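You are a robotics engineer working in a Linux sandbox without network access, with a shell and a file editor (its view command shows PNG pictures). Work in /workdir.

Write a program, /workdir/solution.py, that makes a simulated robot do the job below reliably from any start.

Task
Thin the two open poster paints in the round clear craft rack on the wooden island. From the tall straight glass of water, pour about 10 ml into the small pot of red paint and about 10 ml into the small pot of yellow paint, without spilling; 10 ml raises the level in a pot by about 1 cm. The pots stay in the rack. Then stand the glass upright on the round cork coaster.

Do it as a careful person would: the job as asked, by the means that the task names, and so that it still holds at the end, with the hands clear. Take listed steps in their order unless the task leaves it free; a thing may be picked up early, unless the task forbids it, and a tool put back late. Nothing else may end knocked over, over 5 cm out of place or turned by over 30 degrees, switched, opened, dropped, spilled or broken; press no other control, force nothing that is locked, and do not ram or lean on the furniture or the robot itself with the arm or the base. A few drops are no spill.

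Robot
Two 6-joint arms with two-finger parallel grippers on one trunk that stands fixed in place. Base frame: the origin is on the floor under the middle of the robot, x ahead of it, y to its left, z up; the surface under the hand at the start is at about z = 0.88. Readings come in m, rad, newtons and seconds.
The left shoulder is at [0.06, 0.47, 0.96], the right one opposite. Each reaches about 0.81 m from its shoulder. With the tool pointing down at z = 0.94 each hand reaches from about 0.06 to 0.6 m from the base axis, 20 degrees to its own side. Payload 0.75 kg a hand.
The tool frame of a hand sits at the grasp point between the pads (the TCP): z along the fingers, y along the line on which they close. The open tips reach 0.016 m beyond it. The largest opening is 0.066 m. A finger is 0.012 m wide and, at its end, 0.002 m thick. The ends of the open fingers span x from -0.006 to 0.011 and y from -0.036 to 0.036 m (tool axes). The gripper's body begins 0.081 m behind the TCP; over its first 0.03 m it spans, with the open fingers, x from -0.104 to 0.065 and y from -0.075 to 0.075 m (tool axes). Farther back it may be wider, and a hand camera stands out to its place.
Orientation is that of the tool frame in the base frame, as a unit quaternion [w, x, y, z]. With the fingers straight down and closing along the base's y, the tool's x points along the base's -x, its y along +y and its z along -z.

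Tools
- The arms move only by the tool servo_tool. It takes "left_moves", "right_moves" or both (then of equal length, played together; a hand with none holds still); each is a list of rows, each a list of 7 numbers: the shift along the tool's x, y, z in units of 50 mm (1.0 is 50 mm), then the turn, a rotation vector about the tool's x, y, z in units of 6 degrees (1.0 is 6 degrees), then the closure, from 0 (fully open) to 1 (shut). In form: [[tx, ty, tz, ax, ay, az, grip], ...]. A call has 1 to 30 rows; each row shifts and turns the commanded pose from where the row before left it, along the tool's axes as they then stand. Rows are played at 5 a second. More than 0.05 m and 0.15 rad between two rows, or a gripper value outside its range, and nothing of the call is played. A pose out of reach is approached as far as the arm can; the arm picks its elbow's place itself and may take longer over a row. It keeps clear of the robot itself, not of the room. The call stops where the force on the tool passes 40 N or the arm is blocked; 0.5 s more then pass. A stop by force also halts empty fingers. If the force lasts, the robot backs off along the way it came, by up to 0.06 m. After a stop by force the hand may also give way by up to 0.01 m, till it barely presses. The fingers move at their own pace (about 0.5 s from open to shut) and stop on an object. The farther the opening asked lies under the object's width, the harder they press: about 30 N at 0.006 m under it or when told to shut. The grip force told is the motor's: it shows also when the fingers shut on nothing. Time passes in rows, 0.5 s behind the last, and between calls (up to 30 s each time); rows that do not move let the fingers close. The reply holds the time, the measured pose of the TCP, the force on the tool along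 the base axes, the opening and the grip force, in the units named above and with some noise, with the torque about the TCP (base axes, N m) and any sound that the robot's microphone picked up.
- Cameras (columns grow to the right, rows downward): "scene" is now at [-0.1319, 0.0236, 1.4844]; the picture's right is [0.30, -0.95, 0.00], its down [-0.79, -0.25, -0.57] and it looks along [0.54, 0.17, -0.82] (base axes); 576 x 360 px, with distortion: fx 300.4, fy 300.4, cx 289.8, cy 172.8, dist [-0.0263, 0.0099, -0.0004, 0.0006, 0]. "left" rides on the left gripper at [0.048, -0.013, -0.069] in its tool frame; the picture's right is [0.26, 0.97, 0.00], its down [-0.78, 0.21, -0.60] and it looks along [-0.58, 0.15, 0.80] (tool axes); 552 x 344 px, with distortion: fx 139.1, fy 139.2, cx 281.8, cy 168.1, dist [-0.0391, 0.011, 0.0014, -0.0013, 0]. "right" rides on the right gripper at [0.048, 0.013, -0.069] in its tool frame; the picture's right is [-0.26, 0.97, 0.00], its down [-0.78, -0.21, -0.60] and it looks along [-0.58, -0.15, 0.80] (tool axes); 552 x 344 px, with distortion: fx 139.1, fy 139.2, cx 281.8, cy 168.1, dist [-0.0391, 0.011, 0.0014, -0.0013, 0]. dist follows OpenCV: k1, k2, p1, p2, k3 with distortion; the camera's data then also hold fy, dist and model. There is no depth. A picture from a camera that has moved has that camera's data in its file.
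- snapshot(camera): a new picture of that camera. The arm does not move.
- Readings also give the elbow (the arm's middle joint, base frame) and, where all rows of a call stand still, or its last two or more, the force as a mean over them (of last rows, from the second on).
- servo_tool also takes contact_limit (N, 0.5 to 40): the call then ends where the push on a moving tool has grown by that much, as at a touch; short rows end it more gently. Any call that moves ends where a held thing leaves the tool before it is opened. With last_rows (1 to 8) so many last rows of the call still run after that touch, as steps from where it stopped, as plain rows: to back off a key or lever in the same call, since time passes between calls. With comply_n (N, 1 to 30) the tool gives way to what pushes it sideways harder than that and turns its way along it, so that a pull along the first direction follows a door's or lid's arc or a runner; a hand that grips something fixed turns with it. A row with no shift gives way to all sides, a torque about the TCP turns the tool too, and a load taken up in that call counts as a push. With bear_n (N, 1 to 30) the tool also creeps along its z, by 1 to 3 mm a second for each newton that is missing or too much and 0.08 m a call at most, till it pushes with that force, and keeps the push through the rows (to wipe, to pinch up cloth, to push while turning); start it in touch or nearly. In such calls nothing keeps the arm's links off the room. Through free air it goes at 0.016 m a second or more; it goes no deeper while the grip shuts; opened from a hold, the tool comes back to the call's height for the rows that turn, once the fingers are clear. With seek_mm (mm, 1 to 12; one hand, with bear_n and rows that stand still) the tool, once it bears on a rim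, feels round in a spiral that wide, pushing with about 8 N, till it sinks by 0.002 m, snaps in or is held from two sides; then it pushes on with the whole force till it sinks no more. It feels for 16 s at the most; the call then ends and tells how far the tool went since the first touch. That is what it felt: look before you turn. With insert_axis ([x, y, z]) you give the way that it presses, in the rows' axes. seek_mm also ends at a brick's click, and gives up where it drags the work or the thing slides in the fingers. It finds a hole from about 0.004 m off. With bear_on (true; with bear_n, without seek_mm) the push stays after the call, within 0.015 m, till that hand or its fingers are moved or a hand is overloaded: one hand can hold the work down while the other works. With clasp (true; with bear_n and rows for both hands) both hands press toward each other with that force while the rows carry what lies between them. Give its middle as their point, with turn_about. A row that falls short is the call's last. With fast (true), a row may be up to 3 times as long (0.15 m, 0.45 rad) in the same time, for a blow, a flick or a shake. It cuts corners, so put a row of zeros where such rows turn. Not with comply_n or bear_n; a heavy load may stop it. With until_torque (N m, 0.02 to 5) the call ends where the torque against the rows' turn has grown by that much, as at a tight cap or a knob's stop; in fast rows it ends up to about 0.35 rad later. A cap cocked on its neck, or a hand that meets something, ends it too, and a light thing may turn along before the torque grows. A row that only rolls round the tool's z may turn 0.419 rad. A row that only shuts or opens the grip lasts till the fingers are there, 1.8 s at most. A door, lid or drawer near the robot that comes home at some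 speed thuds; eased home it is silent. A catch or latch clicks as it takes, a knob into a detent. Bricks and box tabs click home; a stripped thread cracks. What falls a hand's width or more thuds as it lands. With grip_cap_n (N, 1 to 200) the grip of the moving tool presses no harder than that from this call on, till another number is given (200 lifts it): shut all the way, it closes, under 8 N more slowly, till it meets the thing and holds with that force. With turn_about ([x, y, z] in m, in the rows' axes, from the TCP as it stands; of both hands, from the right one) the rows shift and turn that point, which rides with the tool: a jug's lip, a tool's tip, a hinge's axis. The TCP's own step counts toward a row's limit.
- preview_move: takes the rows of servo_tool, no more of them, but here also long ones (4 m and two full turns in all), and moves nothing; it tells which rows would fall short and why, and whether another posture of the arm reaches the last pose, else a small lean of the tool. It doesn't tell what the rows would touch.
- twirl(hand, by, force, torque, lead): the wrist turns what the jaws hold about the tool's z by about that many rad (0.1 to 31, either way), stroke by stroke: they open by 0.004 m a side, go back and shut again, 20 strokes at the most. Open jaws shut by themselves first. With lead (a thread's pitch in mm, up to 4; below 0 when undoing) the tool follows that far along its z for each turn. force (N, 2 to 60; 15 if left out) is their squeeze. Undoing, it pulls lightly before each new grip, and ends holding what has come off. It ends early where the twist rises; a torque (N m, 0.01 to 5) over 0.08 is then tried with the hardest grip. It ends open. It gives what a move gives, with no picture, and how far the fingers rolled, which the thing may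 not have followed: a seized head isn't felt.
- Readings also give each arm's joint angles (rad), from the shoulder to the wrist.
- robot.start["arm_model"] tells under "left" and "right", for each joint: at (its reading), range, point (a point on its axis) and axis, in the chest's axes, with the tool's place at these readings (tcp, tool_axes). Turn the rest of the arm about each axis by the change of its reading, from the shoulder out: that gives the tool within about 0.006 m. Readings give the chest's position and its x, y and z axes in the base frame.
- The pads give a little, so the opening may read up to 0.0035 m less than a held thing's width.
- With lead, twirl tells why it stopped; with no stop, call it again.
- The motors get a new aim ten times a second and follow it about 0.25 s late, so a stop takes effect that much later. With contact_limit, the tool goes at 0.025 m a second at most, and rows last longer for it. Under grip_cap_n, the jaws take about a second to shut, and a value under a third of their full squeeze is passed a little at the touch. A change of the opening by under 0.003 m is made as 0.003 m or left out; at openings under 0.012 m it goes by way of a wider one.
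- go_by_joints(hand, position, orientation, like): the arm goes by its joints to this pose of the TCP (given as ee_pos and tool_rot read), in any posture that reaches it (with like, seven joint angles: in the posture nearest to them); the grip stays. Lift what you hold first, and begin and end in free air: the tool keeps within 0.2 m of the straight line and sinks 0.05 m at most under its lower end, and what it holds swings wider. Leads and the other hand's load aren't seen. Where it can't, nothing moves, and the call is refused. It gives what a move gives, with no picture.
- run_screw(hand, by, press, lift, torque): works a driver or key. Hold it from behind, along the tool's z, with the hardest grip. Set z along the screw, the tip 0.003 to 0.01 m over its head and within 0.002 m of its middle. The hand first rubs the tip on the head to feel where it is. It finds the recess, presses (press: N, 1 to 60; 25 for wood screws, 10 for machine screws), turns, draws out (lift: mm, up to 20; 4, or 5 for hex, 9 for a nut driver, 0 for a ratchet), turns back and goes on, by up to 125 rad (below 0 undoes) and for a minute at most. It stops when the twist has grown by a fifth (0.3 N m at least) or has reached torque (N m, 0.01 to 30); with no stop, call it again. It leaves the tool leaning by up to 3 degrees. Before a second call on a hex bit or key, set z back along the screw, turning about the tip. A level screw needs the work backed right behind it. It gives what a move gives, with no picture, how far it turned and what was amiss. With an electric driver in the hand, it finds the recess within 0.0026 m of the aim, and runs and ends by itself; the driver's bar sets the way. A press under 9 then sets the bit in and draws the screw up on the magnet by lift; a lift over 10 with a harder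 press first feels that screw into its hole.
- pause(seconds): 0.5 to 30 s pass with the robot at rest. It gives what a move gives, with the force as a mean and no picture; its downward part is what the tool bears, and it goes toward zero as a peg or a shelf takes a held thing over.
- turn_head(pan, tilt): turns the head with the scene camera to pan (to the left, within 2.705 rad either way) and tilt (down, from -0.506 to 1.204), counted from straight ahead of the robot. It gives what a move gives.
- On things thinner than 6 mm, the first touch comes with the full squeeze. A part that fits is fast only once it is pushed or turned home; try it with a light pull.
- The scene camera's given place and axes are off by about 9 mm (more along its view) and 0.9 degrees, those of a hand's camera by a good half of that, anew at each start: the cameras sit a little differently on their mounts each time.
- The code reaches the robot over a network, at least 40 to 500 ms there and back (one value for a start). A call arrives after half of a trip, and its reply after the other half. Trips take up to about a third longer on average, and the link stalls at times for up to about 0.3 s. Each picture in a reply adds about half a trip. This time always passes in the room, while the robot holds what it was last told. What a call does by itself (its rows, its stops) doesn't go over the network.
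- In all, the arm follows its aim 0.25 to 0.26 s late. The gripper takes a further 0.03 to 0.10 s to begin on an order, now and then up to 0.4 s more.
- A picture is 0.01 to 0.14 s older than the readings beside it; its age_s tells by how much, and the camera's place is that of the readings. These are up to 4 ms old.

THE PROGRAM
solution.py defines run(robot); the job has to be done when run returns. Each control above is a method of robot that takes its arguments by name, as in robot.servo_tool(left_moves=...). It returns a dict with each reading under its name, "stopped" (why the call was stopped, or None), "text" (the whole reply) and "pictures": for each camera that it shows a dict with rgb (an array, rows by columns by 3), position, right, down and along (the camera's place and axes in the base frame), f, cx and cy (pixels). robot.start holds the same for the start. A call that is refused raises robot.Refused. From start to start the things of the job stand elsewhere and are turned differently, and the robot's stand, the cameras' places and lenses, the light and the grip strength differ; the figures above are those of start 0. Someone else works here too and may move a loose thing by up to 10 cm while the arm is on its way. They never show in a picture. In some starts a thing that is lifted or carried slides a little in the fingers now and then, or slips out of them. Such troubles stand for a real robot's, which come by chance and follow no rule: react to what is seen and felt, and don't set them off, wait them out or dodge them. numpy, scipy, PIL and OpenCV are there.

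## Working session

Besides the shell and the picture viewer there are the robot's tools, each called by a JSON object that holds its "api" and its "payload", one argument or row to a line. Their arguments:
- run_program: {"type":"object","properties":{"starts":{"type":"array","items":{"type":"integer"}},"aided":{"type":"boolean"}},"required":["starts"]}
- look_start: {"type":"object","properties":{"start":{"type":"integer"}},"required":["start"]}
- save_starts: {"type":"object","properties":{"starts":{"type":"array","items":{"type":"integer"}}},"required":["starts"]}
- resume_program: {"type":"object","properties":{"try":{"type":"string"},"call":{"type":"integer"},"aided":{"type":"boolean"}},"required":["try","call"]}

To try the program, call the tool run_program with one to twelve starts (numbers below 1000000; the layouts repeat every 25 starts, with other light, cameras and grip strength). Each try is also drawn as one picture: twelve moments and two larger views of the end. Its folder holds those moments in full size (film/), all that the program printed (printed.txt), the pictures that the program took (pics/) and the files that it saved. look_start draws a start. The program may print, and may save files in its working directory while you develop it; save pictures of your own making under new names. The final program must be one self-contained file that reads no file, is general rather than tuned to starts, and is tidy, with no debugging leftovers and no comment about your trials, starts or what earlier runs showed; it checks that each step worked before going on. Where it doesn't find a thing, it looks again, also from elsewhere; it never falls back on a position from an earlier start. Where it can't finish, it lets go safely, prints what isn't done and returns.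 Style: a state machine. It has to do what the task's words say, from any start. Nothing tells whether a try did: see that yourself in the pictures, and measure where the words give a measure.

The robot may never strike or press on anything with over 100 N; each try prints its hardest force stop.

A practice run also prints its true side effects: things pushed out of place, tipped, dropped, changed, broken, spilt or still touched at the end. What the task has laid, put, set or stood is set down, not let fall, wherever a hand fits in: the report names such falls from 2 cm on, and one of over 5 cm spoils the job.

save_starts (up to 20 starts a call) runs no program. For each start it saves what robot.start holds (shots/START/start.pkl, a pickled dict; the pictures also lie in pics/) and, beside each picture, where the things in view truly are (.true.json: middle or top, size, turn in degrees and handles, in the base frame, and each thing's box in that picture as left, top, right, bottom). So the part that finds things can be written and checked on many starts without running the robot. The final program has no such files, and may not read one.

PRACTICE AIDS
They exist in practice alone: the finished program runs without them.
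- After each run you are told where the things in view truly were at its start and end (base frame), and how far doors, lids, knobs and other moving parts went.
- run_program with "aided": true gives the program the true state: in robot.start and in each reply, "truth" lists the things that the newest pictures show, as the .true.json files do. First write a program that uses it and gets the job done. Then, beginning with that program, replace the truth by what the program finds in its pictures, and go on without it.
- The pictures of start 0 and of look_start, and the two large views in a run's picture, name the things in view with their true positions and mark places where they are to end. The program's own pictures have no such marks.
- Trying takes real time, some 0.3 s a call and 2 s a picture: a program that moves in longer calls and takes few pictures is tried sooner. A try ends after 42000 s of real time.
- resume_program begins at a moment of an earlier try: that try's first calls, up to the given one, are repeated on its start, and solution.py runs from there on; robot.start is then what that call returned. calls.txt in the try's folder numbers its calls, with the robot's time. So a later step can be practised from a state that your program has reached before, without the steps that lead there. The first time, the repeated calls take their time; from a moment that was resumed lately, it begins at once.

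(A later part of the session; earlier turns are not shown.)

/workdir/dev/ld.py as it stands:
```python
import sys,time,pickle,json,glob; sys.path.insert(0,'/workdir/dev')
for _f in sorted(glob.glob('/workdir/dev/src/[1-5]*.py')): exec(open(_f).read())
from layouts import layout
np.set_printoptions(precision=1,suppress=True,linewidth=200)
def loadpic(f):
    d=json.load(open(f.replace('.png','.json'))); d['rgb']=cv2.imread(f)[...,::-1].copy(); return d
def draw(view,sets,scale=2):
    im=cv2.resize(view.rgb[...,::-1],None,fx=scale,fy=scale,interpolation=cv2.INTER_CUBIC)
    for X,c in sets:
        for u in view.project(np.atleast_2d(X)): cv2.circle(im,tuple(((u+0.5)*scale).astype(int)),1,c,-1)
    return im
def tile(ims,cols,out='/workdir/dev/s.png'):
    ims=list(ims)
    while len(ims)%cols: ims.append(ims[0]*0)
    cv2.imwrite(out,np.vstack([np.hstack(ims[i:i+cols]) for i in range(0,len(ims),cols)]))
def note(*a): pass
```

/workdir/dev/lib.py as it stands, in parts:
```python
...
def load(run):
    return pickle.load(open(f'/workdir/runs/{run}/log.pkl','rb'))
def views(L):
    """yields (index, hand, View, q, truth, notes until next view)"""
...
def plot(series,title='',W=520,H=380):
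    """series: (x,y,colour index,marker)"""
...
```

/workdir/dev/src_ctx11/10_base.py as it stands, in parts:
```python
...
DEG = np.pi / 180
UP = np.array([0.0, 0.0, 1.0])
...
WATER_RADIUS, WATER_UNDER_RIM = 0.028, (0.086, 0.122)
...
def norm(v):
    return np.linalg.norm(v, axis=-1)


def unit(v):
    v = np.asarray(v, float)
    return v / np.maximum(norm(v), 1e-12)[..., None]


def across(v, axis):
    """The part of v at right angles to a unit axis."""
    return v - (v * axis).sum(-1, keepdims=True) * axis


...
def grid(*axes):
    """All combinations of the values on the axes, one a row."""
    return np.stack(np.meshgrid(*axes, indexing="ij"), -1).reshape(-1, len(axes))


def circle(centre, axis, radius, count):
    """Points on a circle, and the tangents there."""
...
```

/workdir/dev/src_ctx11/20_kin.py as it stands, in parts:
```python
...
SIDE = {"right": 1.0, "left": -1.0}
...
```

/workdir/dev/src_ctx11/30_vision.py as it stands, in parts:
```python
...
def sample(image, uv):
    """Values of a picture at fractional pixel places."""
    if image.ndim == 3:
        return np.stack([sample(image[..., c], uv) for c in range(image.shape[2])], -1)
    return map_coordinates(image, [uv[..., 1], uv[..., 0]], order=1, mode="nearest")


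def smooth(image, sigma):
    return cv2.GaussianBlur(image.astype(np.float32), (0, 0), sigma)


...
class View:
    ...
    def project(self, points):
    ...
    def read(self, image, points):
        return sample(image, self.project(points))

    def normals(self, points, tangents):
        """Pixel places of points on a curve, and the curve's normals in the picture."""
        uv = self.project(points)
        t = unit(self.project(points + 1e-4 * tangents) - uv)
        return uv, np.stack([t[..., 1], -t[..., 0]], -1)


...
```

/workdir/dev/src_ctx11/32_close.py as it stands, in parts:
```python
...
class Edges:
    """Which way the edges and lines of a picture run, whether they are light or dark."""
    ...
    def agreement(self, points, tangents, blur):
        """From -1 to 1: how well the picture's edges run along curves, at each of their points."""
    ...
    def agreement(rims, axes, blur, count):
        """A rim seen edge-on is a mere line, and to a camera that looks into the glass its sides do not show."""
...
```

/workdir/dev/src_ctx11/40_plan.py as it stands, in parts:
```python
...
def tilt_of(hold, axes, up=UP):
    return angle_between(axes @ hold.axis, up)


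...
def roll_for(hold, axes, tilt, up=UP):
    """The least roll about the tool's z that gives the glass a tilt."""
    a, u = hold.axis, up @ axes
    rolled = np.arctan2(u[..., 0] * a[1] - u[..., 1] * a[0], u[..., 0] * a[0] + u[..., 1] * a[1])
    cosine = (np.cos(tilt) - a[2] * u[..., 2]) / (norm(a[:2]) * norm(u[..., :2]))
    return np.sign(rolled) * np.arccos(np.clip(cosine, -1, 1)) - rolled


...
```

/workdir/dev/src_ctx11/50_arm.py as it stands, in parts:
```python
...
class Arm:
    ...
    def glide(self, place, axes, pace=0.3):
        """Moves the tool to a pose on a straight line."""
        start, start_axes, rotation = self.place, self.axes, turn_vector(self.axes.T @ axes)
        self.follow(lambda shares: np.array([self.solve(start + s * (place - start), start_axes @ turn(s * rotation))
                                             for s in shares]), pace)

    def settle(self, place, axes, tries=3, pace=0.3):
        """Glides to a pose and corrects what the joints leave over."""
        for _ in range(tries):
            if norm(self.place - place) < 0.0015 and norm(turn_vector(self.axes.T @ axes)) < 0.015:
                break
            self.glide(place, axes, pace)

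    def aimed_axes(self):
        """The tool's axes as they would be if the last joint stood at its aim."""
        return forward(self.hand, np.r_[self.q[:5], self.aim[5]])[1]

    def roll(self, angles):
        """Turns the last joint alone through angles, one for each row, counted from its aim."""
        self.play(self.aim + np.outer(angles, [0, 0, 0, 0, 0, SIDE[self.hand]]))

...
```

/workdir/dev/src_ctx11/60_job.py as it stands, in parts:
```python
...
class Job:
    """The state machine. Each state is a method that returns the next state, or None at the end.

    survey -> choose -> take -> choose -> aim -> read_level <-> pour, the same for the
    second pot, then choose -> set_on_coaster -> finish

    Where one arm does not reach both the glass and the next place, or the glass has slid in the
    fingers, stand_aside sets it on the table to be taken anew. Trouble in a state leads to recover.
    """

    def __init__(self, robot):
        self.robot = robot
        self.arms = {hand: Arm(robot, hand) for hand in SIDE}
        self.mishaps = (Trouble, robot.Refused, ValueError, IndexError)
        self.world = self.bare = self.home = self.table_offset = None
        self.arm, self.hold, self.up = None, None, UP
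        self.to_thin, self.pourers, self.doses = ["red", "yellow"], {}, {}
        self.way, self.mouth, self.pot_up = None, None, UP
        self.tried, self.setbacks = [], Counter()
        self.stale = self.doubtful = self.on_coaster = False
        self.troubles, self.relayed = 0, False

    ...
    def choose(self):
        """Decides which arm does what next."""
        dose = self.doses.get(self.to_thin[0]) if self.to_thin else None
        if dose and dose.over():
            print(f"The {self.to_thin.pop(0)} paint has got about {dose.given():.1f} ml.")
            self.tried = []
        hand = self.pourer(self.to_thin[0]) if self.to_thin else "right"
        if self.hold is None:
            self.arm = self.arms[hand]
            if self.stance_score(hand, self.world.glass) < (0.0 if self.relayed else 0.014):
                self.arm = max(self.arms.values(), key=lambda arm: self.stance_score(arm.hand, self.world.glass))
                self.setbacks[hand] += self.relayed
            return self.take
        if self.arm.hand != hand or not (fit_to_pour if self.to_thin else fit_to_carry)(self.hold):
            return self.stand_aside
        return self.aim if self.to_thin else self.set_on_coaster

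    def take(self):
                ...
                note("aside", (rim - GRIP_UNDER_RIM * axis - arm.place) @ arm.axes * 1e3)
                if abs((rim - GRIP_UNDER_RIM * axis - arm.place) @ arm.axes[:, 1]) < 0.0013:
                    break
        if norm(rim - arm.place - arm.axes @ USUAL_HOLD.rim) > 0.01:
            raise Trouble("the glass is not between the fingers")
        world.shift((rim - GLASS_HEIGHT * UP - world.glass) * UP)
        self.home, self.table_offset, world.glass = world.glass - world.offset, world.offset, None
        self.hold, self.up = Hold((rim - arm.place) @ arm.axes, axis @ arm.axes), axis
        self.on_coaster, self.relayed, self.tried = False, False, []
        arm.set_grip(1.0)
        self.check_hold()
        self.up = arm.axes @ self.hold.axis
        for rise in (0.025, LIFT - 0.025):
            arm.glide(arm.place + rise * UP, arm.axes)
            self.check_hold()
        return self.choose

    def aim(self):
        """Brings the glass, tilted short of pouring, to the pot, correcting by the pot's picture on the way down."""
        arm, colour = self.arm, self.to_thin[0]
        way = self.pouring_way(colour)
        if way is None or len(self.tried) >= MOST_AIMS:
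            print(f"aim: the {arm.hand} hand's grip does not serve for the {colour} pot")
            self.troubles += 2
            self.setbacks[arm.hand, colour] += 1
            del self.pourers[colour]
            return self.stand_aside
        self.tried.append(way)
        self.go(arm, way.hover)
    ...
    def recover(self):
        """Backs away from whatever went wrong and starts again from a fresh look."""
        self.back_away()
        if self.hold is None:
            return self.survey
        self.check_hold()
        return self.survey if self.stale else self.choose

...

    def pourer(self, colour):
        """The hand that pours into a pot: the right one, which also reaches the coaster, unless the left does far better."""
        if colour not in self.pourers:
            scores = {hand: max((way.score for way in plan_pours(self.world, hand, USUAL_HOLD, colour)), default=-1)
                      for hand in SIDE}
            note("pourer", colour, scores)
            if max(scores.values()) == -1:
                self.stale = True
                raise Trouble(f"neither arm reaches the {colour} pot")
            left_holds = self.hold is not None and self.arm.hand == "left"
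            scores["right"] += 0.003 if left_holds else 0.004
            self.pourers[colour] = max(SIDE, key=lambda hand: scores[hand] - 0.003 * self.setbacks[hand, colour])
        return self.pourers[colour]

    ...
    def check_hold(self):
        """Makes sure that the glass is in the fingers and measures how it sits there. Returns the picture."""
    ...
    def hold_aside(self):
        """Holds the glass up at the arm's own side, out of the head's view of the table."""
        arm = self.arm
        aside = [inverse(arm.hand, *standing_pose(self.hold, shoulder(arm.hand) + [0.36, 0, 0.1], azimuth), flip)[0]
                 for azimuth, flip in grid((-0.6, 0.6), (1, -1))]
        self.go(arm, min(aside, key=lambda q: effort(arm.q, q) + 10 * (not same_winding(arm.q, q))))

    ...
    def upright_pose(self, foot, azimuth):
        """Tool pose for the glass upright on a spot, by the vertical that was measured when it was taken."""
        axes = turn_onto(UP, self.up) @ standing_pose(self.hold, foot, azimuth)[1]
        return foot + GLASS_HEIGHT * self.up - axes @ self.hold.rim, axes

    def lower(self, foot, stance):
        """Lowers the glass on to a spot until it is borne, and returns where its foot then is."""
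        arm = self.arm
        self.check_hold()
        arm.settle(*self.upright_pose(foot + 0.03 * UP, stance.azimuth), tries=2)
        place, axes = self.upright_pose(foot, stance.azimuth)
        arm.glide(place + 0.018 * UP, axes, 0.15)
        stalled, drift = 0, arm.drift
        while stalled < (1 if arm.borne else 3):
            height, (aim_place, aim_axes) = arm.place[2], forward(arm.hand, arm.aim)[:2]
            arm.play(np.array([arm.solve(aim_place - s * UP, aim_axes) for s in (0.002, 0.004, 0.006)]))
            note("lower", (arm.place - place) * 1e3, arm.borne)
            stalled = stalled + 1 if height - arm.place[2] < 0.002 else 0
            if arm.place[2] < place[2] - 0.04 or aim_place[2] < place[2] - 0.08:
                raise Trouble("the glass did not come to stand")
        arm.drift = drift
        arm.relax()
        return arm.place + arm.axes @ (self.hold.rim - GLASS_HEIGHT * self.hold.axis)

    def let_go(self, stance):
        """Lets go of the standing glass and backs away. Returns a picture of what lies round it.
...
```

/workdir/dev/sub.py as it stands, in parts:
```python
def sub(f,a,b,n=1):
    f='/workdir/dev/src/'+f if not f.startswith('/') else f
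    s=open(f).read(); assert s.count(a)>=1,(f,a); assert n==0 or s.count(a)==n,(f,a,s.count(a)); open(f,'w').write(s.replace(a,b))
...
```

View /workdir/dev/s.png

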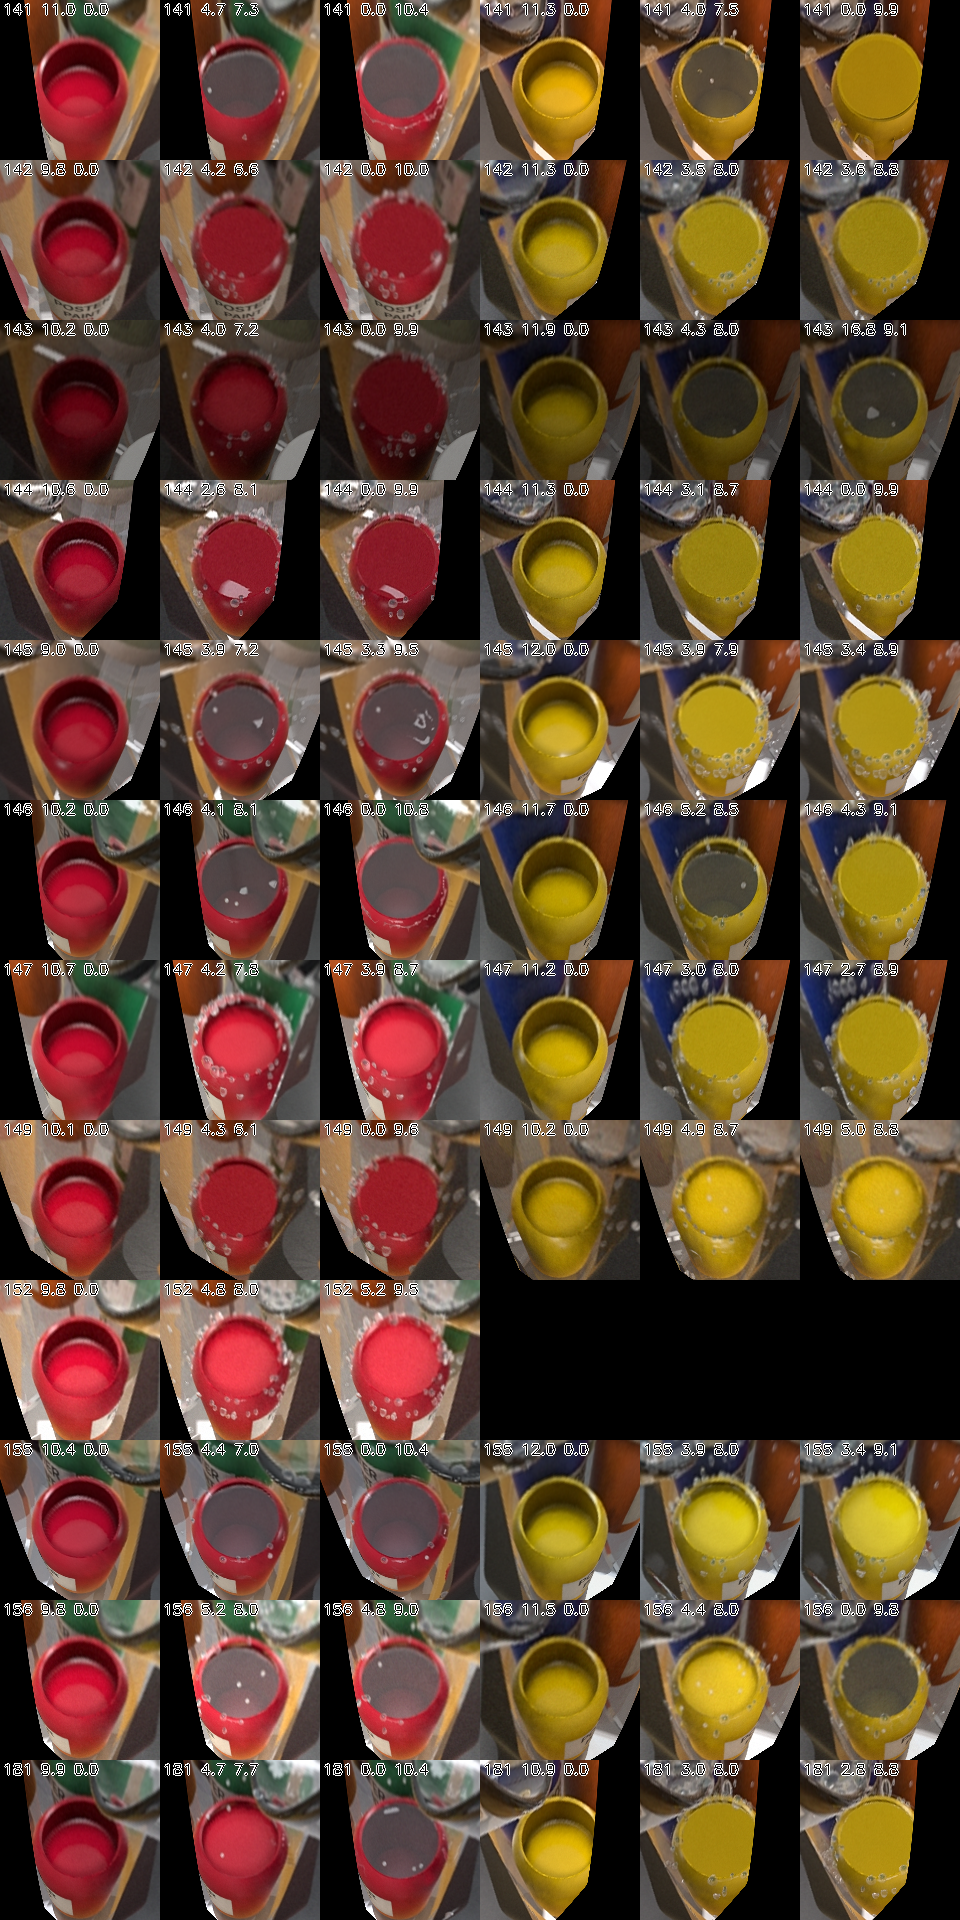

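```bash
cd /workdir/dev && ls -t *.py | head -60 | tr '\n' ' '; cat gtest.py | head -40; cat hook.py; cat > wl1.py <<'EOF'
exec(open('/workdir/dev/lib.py').read())
L=load(sys.argv[1]); ims=[]
Vs=views(L); last=None
for i,h,v,q,t,notes in Vs:
    for n in notes:
        if n[0]=='rim':
            rim=np.array(n[1])*1e-3; a=np.r_[np.array(n[2])*DEG,0]; a[2]=np.sqrt(1-a@a)
            print(i,h,n[1],norm(rim-v.place).round(3),(v.place-rim)[2].round(3))
            if norm(rim-v.place)>0.125:
                u=v.project(rim-0.1*a).astype(int); x,y=np.clip(u,[60,60],[490,284])
                ims.append(cv2.resize(v.rgb[y-60:y+60,x-50:x+50,::-1],None,fx=4,fy=4,interpolation=cv2.INTER_CUBIC))
tile(ims,4)
EOF
python wl1.py 028_start141
```

```text
co4.py e1.py co3.py co2.py co1.py baretest.py e13.py dsim3.py dsim2.py relmap.py seq1.py e4.py t4.py dsim.py pf2.py e3.py t3.py e2.py t2.py t1.py takes.py tk.py sv.py nopour.py edge.py rel.py pshow.py ptest2.py potset.py gv2.py gv.py cyc.py pf.py gw.py sq.py seqs.py last.py gsheet.py x_res.py b3.py mkres.py pots.py g2.py gtest.py cotest.py rackov3.py b2.py wframes.py b1.py why2.py wshow.py x_low.py wtest.py ctest4.py ctest3.py nframes.py ptest.py stest.py plantest.py rackov2.py exec(open('/workdir/dev/wframes.py').read().split("if __name__")[0])
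import glob,os
def frames(runs):
    out=[]
    for run in runs:
        for f in wet(run):
            f['run']=run; out.append(f)
    return out
def strip(v,m,ax,n=100):
    """unrolled far wall: rows depth 0..16 mm, columns angle"""
    ahead=unit(across(m-v.place,ax)); a=np.linspace(-0.9,0.9,n)[:,None]; d=np.linspace(0,0.018,n)
    X=(m+POT_BORE*(np.cos(a)*ahead-np.sin(a)*np.cross(ax,ahead)))[None]-d[:,None,None]*ax; uv=v.project(X).astype(np.float32)
    im=cv2.remap(v.rgb,uv[...,0],uv[...,1],cv2.INTER_CUBIC)[...,::-1].copy(); im[~v.shows(X)]//=3; return im
def cell(f,d,n=130,label=None):
    im=topview(f['v'],f['m'],f['ax'],n)[0]; s=strip(f['v'],f['m'],f['ax'],n)
    if d is not None: y=int(d/0.018*n); cv2.line(s,(0,y),(14,y),(0,255,0),1); cv2.line(s,(n-14,y),(n,y),(0,255,0),1)
    cv2.putText(im,label or '%d %s'%(f['i'],'%.1f'%(d*1e3) if d is not None else '-'),(2,12),0,.45,(255,255,255),1); return np.vstack([im,s])
if __name__=='__main__':
    F=[f for f in frames(sys.argv[1].split(',')) if f['colour']==sys.argv[2] and f['kind']=='gauge']; print(len(F))
    F=[F[int(k)] for k in np.linspace(0,len(F)-1,min(len(F),int(sys.argv[3])))]
    tile([cell(f,liquid_depth(f['v'],f['m'],f['ax'])) for f in F],12)


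# ---- dev hook
import pickle, time, traceback
np.set_printoptions(precision=3, suppress=True, linewidth=220)
_LOG = []; _T0 = time.time(); _now = [0]
def note(*a):
    a = [round(float(x), 3) if isinstance(x, (float, np.floating)) else x for x in a]
    _LOG.append(("note", a))
    with open("say.txt", "a") as f: print("%6.1f %4.0f #%d" % (_now[0], time.time() - _T0, len(_LOG)), *a, file=f)
class _Proxy:
    def __init__(s, r): s._r = r; s.start = r.start; s.Refused = r.Refused; _LOG.append(("start", r.start))
    def __getattr__(s, n):
        def call(**k):
            rep = getattr(s._r, n)(**k); _now[0] = rep.get("t", _now[0]); _LOG.append((n, k, rep)); return rep
        return call
_look = Arm.look
def _look2(self):
    v = _look(self); _LOG.append(("view", self.hand, v.place, v.axes, self.q.copy())); return v
Arm.look = _look2
def run(robot):
    try: Job(_Proxy(robot)).run()
    except Exception:
        note(traceback.format_exc()); print(traceback.format_exc()[-400:])
    pickle.dump([e if e[0] != "note" else ("note", [x if not isinstance(x, tuple) else tuple(x) for x in e[1]]) for e in _LOG], open("log.pkl", "wb"))
29 right [ 357.3 -234.  1031.7] 0.131 0.05
34 right [ 357.8 -233.2 1031.3] 0.106 0.038
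40 right [ 358.5 -233.6 1031.1] 0.089 0.029
46 right [ 358.7 -233.1 1030.8] 0.078 0.027
52 right [ 359.2 -233.5 1030.2] 0.057 0.02
131 right [ 345.9 -118.  1029.6] 0.132 0.047
165 left [ 331.7 -121.4 1028.2] 0.146 0.053
170 left [ 331.5 -122.6 1028.6] 0.113 0.041
176 left [ 332.5 -123.4 1029.2] 0.097 0.034
182 left [ 332.  -123.3 1029.1] 0.095 0.036
188 left [ 332.4 -123.2 1029.2] 0.083 0.031
196 left [ 332.8 -123.7 1028.4] 0.063 0.019
436 left [ 327.  -120.6 1026.5] 0.137 0.051
465 right [ 340.6 -121.7 1031.5] 0.135 0.051
470 right [ 341.2 -120.3 1031. ] 0.108 0.038
476 right [ 341.5 -119.7 1030.4] 0.091 0.032
482 right [ 341.4 -118.2 1029.6] 0.078 0.027
490 right [ 342.  -118.3 1030. ] 0.056 0.018
749 right [ 715.9 -275.  1036.1] 0.13 0.044
```

View /workdir/dev/s.png

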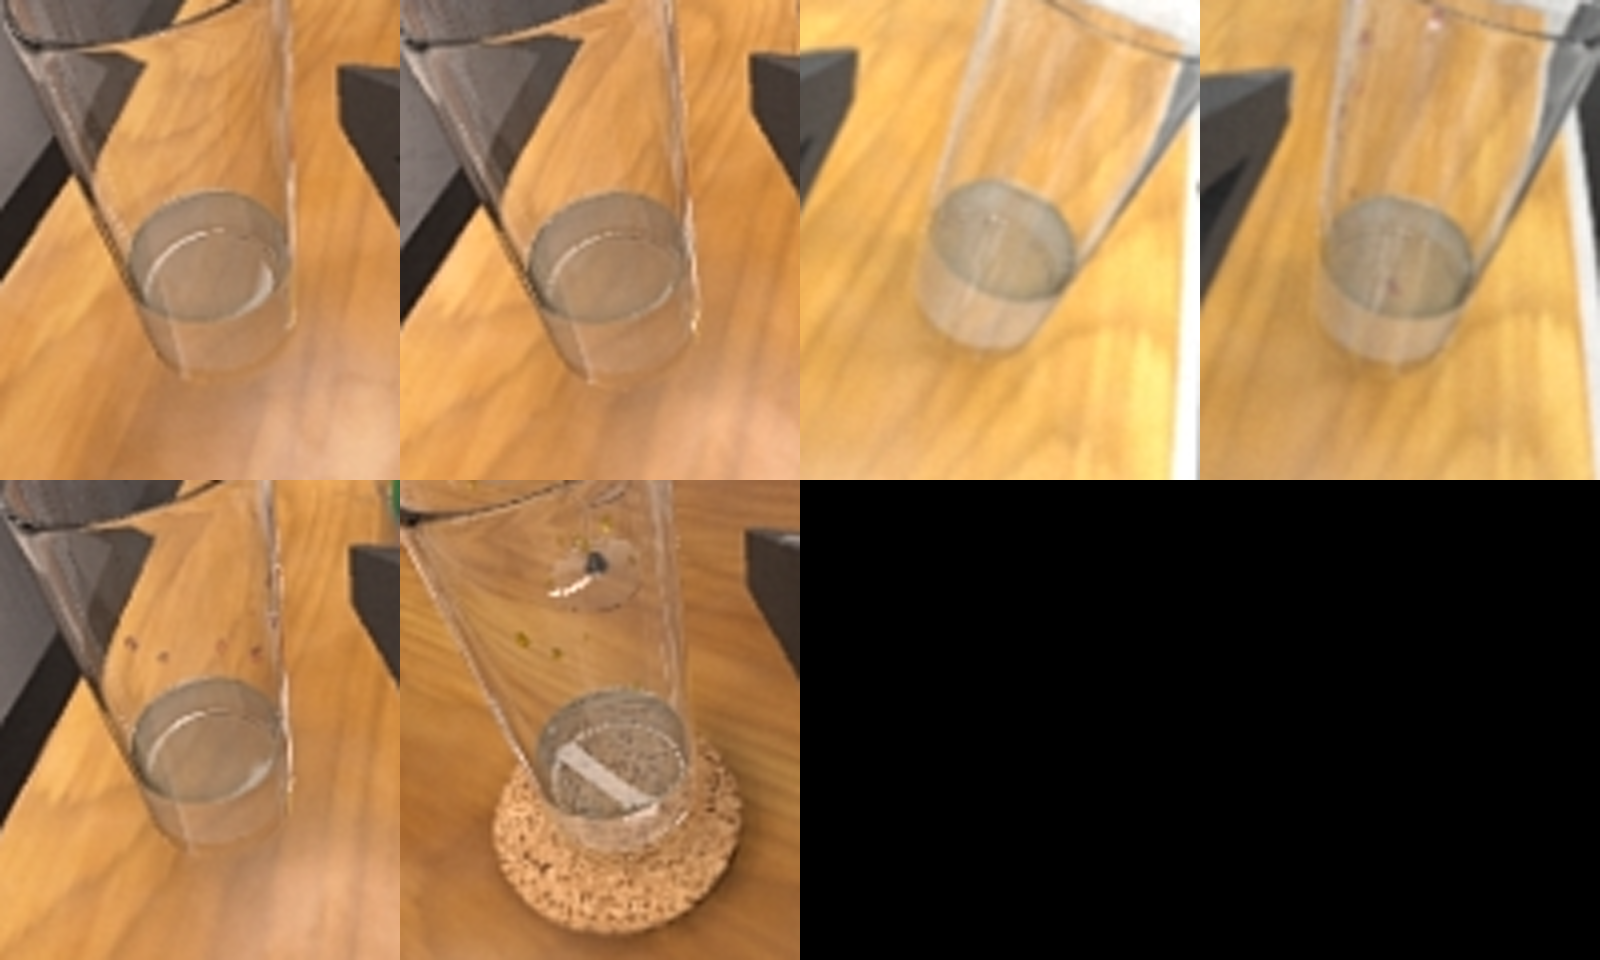

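```bash
cd /workdir/dev && cat > wl2.py <<'EOF'
exec(open('/workdir/dev/lib.py').read())
from scipy.ndimage import gaussian_filter1d as gf
import os
def column(v,rim,a):
    """surface circle fitted freely across, then profiles along the axis through rim and surface"""
    img=np.log(smooth(v.rgb,0.5)+20); E=Edges(v)
    ahead=unit(across(rim-v.place,a)); left=np.cross(a,ahead)
    pts,tan=circle(np.zeros(3),a,WATER_RADIUS,40)
    G=grid(np.arange(0.085,0.13,0.001),np.arange(-.004,.0041,.001))
    C=rim-G[:,:1]*a+G[:,1:]*left
    blue=smooth(img[...,2]-img[...,0],0.5)
    uv,n=v.normals(C[:,None]+pts,np.broadcast_to(tan,(len(C),40,3)))
    n=n*np.sign(((uv-v.project(C)[:,None])*n).sum(-1,keepdims=True))
    s=np.clip(sample(blue,uv-1.2*n)-sample(blue,uv+1.2*n),-.1,.2).mean(1)+.1*E.agreement(C[:,None]+pts,np.broadcast_to(tan,(len(C),40,3)),0.7).mean(1)
    c=C[s.argmax()]; d0=G[s.argmax(),0]; ax=unit(rim-c)
    ds=np.arange(-0.012,0.065,0.00025); out=[]
    for sign in(-1,1):
        t=np.linspace(-.6,.6,25)[:,None]
        X=c+WATER_RADIUS*(sign*np.cos(t)*ahead+np.sin(t)*left)
        out.append(v.read(img,X[:,None]-ds[:,None]*ax).mean(0))
    return d0,ds,out,s.max()
if __name__=='__main__':
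  res={}
  for f in sorted(glob.glob('/workdir/runs/02[6-8]*/log.pkl')):
    run=f.split('/')[-2]; L=load(run); given={}; rows=[]
    cyc=[(i,e[1][1],e[1][6]) for i,e in enumerate(L) if e[0]=='note' and e[1][0]=='cycle']
    for i,h,v,q,t,notes in views(L):
        for n in notes:
            if n[0]=='rim':
                rim=np.array(n[1])*1e-3; a=np.r_[np.array(n[2])*DEG,0]; a[2]=np.sqrt(1-a@a)
                if norm(rim-v.place)>0.085:
                    g={c:m for j,c,m in cyc if j<i}
                    rows.append((h,norm(rim-v.place),g.get('red',0),g.get('yellow',0),*column(v,rim,a)))
    res[run]=rows
  pickle.dump(res,open('wl.pkl','wb'))
EOF
time python wl2.py && cat > wl3.py <<'EOF'
exec(open('/workdir/dev/lib.py').read())
res=pickle.load(open('wl.pkl','rb')); ims=[]
for run in ['028_start141','028_start143','028_start146','028_start155']:
    for k,name in((0,'near'),(1,'far')):
        S=[]
        for h,dist,r,y,d0,ds,P,s in res[run]:
            p=P[k][:,2]-(P[k][:,0] if k==0 else 0); S.append((ds*1e3,p-p[len(p)//4],int(r>0)+int(y>0),'-'))
        ims.append(plot(S,run+name,600,260))
tile(ims,2)
EOF
python wl3.py
```

```text
real	0m9.411s
user	0m8.297s
sys	0m1.126s
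```

View /workdir/dev/s.png

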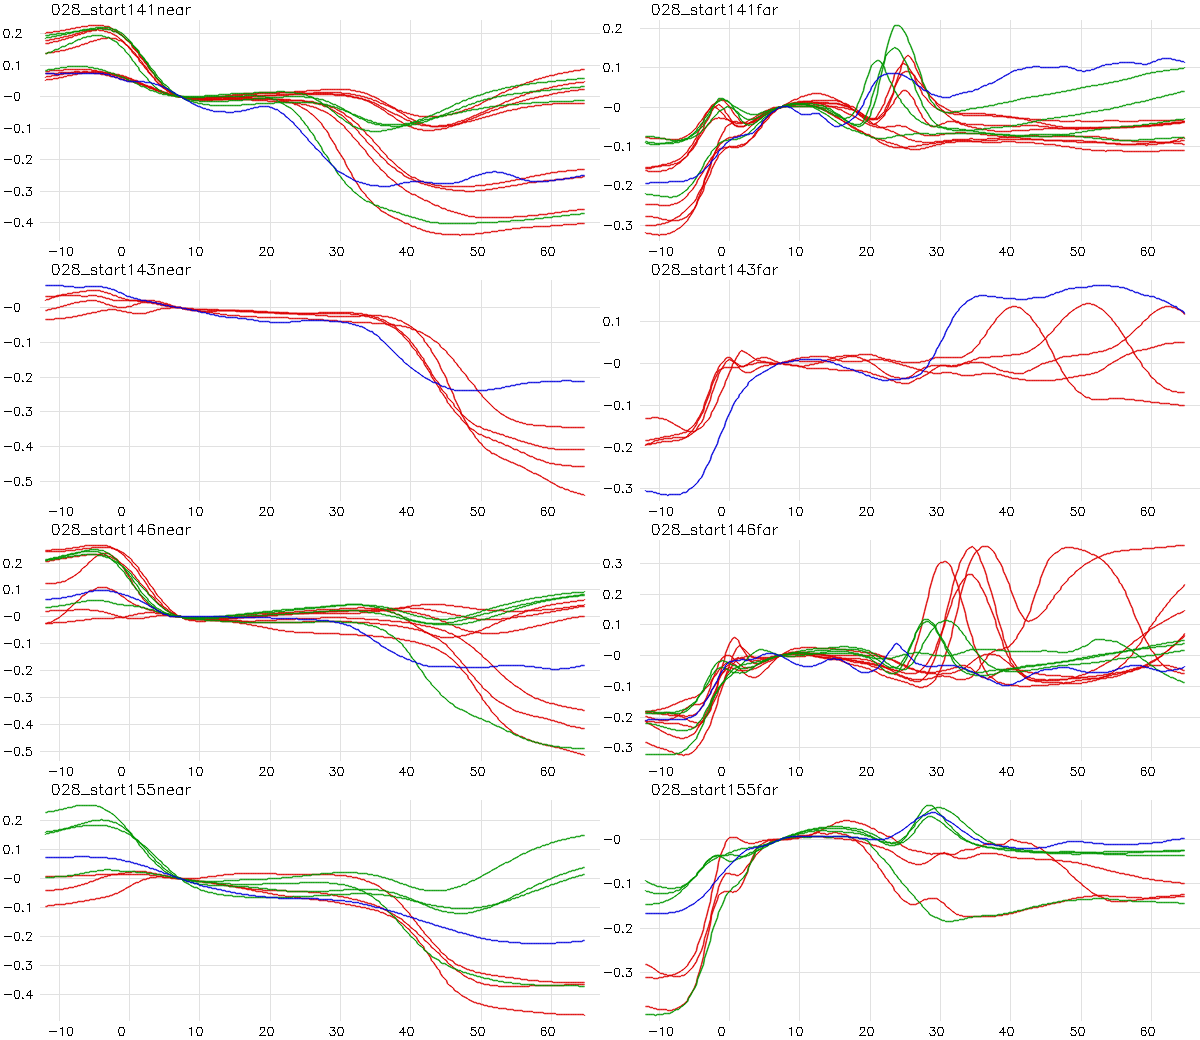

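```bash
cd /workdir/dev && cat > wl4.py <<'EOF'
exec(open('/workdir/dev/lib.py').read())
from scipy.ndimage import gaussian_filter1d as gf
np.set_printoptions(precision=2)
res=pickle.load(open('wl.pkl','rb'))
def edge(ds,p,lo,hi):
    g=gf(p,4,order=1)/0.25; m=(ds>lo*1e-3)&(ds<hi*1e-3); i=np.flatnonzero(m)[g[m].argmax()]; return ds[i]*1e3,g[i]
rows=[]
for run,R in res.items():
    for h,dist,r,y,d0,ds,P,s in R:
        br=P[0][:,2]-P[0][:,0]; bf=P[1][:,2]-P[1][:,0]
        ef,gf_=edge(ds,bf,-7,7); en,gn=edge(ds,P[0].mean(1)+0*br,-7,7); eb,gb=edge(ds,-br,16,60)
        rows.append((run,h,dist,r,y,d0*1e3,ef,en,eb,gf_,gn,gb))
runs=sorted({r[0] for r in rows})
for name,col in(('eb-ef',lambda r:r[8]-r[6]),('eb-mid',lambda r:r[8]-(r[6]+r[7])/2),('eb-en',lambda r:r[8]-r[7]),('-d0',lambda r:-r[5]-(r[6]+r[7])/2)):
    use=[r for r in rows if r[11]>0.008 and r[9]>0.02 and r[10]>0.004]
    A=np.array([[r[0]==x for x in runs]+[r[3],r[4],r[1]=='left',(r[2]-.11)*100] for r in use],float); b=np.array([col(r) for r in use])
    x=least_squares(lambda x:np.r_[A@x-b,1e-3*x],np.linalg.lstsq(A,b,rcond=None)[0],loss='soft_l1',f_scale=.8).x
    e=A@x-b; sd=1.48*np.median(abs(e)); cov=np.linalg.pinv(A.T@A)*sd**2
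    print(name,len(use),'true ml per est ml (red,yellow)',-x[-4:-2]*2.46,'+-',np.sqrt(np.diag(cov))[-4:-2]*2.46,'hand,dist',x[-2:],'sd',round(sd,2))
EOF
python wl4.py
```

```text
eb-ef 232 true ml per est ml (red,yellow) [1.18 0.59] +- [0.07 0.1 ] hand,dist [ 2.27 -0.32] sd 1.44
eb-mid 232 true ml per est ml (red,yellow) [1.17 0.95] +- [0.06 0.08] hand,dist [ 0.11 -0.14] sd 1.12
eb-en 232 true ml per est ml (red,yellow) [1.12 1.28] +- [0.06 0.08] hand,dist [-1.65 -0.02] sd 1.14
-d0 232 true ml per est ml (red,yellow) [1.09 2.15] +- [0.06 0.08] hand,dist [-2.26  0.2 ] sd 1.21
```

```bash
cd /workdir/dev && cat nopour.py build.py && cat src/20_kin.py | sed -n 1,30p && cat > e2.py <<'EOF'
exec(open('sub.py').read())
sub(J,'''        self.on_coaster, self.relayed, self.tried = False, False, []
''','''        self.on_coaster, self.stance, self.tried = False, stance, []
''')
sub(J,'''            arm.glide(arm.place + rise * UP, arm.axes)
            self.check_hold()
        return self.choose
''','''            arm.glide(arm.place + rise * UP, arm.axes)
            self.check_hold()
            if not self.hold_serves():
                return self.put_back
        self.relayed = False
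        return self.choose

    def put_back(self):
        """Lowers a glass that has slid in the fingers as it was lifted straight back to where it stood."""
        print("The glass slid in the fingers and is put back.")
        self.troubles += 1
        self.lower(self.home + self.world.offset, self.stance)
        self.let_go(self.stance)
        return self.choose
''')
sub(J,'''        if self.arm.hand != hand or not (fit_to_pour if self.to_thin else fit_to_carry)(self.hold):
''','''        if self.arm.hand != hand or not self.hold_serves():
''')
sub(J,'''    def pourer(self, colour):
''','''    def hold_serves(self):
        return (fit_to_pour if self.to_thin else fit_to_carry)(self.hold)

    def pourer(self, colour):
''')
sub(J,'''        self.world = self.bare = self.home = self.table_offset = None
''','''        self.world = self.bare = self.home = self.stance = self.table_offset = None
''')
sub(J,'''        arm.settle(*self.upright_pose(foot + 0.03 * UP, stance.azimuth), tries=2)
        place, axes = self.upright_pose(foot, stance.azimuth)
        arm.glide(place + 0.018 * UP, axes, 0.15)
''','''        place, axes = self.upright_pose(foot, stance.azimuth)
        over = np.clip(arm.place[2] - place[2], 0, 0.03)
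        arm.settle(place + over * UP, axes, tries=2)
        arm.glide(place + 0.6 * over * UP, axes, 0.15)
''')
sub(J,'''    Where one arm does not reach both the glass and the next place, or the glass has slid in the
    fingers, stand_aside sets it on the table to be taken anew. Trouble in a state leads to recover.
''','''    Where one arm does not reach both the glass and the next place, or the glass has slid in the
    fingers, stand_aside or put_back sets it on the table to be taken anew. Trouble in a state leads to recover.
''')
EOF
python e2.py
```

```text
_init = Job.__init__
def _init2(self, robot):
    _init(self, robot); self.to_thin = []
Job.__init__ = _init2
import sys,glob,re
mode=sys.argv[1]
s=''.join(open(f).read() for f in sorted(glob.glob('/workdir/dev/src/*.py')))
s=s.replace('POUR_STATE\n',open('/workdir/dev/pour_dry.txt' if mode=='dry' else '/workdir/dev/pour_wet.txt').read())
if mode=='final': s=re.sub(r'^ *note\(.*\n','',s,flags=re.M)
else: s+=open('/workdir/dev/hook.py').read()
for f in sys.argv[2:]: s+=open(f).read()
open('/workdir/solution.py','w').write(s); compile(s,'solution.py','exec'); print(s.count('\n'),'lines')
# ---------------------------------------------------------------- kinematics

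SIDE = {"right": 1.0, "left": -1.0}
JOINT_LOW = np.array([-3.05, -1.81, 0.035, -3.05, -1.83, -3.05])
JOINT_HIGH = np.array([3.05, 1.22, 3.10, 3.05, 2.19, 3.05])
UPPER_ARM, ELBOW_BEND, FOREARM, HAND = 0.3058, 0.1958, 0.3, 0.1997
SPARE_REACH = 0.038  # A straighter elbow makes the joints' friction read as a large force.
MOST_OUTREACH = 0.685
PARKED = np.array([0.0, -0.2, 1.15, 0.0, 1.9, 0.0])


def shoulder(hand):
    return np.array([0.06, -0.47 * SIDE[hand], 0.96])


def forward(hand, q):
    """Place and axes of the tool, and places of the wrist and the elbow, for joint angles q."""
    side = SIDE[hand]
    q1, q2, q3, q4, q5, q6 = np.moveaxis(np.asarray(q, float), -1, 0)
    base = about(2, side * q1)
    elbow = shoulder(hand) + UPPER_ARM * (base @ about(1, q2 + ELBOW_BEND))[..., 2]
    forearm = base @ about(1, q2 + q3)
    wrist = elbow + FOREARM * forearm[..., 2]
    axes = forearm @ about(2, side * q4) @ about(1, q5) @ about(2, side * q6)
    return wrist + HAND * axes[..., 2], axes, wrist, elbow


def inverse(hand, place, axes, flip):
    """Joint angles for a tool pose with the wrist bent to the side `flip`, and the reach left over."""
    side = SIDE[hand]
```

```bash
cd /workdir/dev && cat > dump.py <<'EOF'


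# ---- practice experiment: dose the pots in _POTS, then tip the rest out so that the spill report measures it
_init = Job.__init__
def _init2(self, robot):
    _init(self, robot); self.to_thin = list(_POTS)
Job.__init__ = _init2
_choose = Job.choose
def _choose2(self):
    state = _choose(self)
    return self.dump if self.hold is not None and not self.to_thin else state
Job.choose = _choose2
def _dump(self):
    arm = self.arm
    self.hold_aside()
    way = roll_for(self.hold, arm.aimed_axes(), 135 * DEG)
    if abs(arm.aim[5] + SIDE[arm.hand] * way) > 2.95:
        way = way - np.sign(way) * 270 * DEG
    arm.roll(np.linspace(0, way, 31)[1:] * 0.5)
    arm.roll(np.linspace(0, way, 31)[1:] * 0.5)
    self.robot.pause(seconds=4)
    print("tilt", round(tilt_of(self.hold, arm.axes) / DEG))
Job.dump = _dump
EOF
echo '_POTS = []' > pa.py; printf '_POTS = ["red"]\nDOSE = 8.5\n' > pr.py; printf '_POTS = ["yellow"]\nDOSE = 8.5\n' > py_.py; python build.py wet dump.py pa.py
```

```text
1786 lines
```

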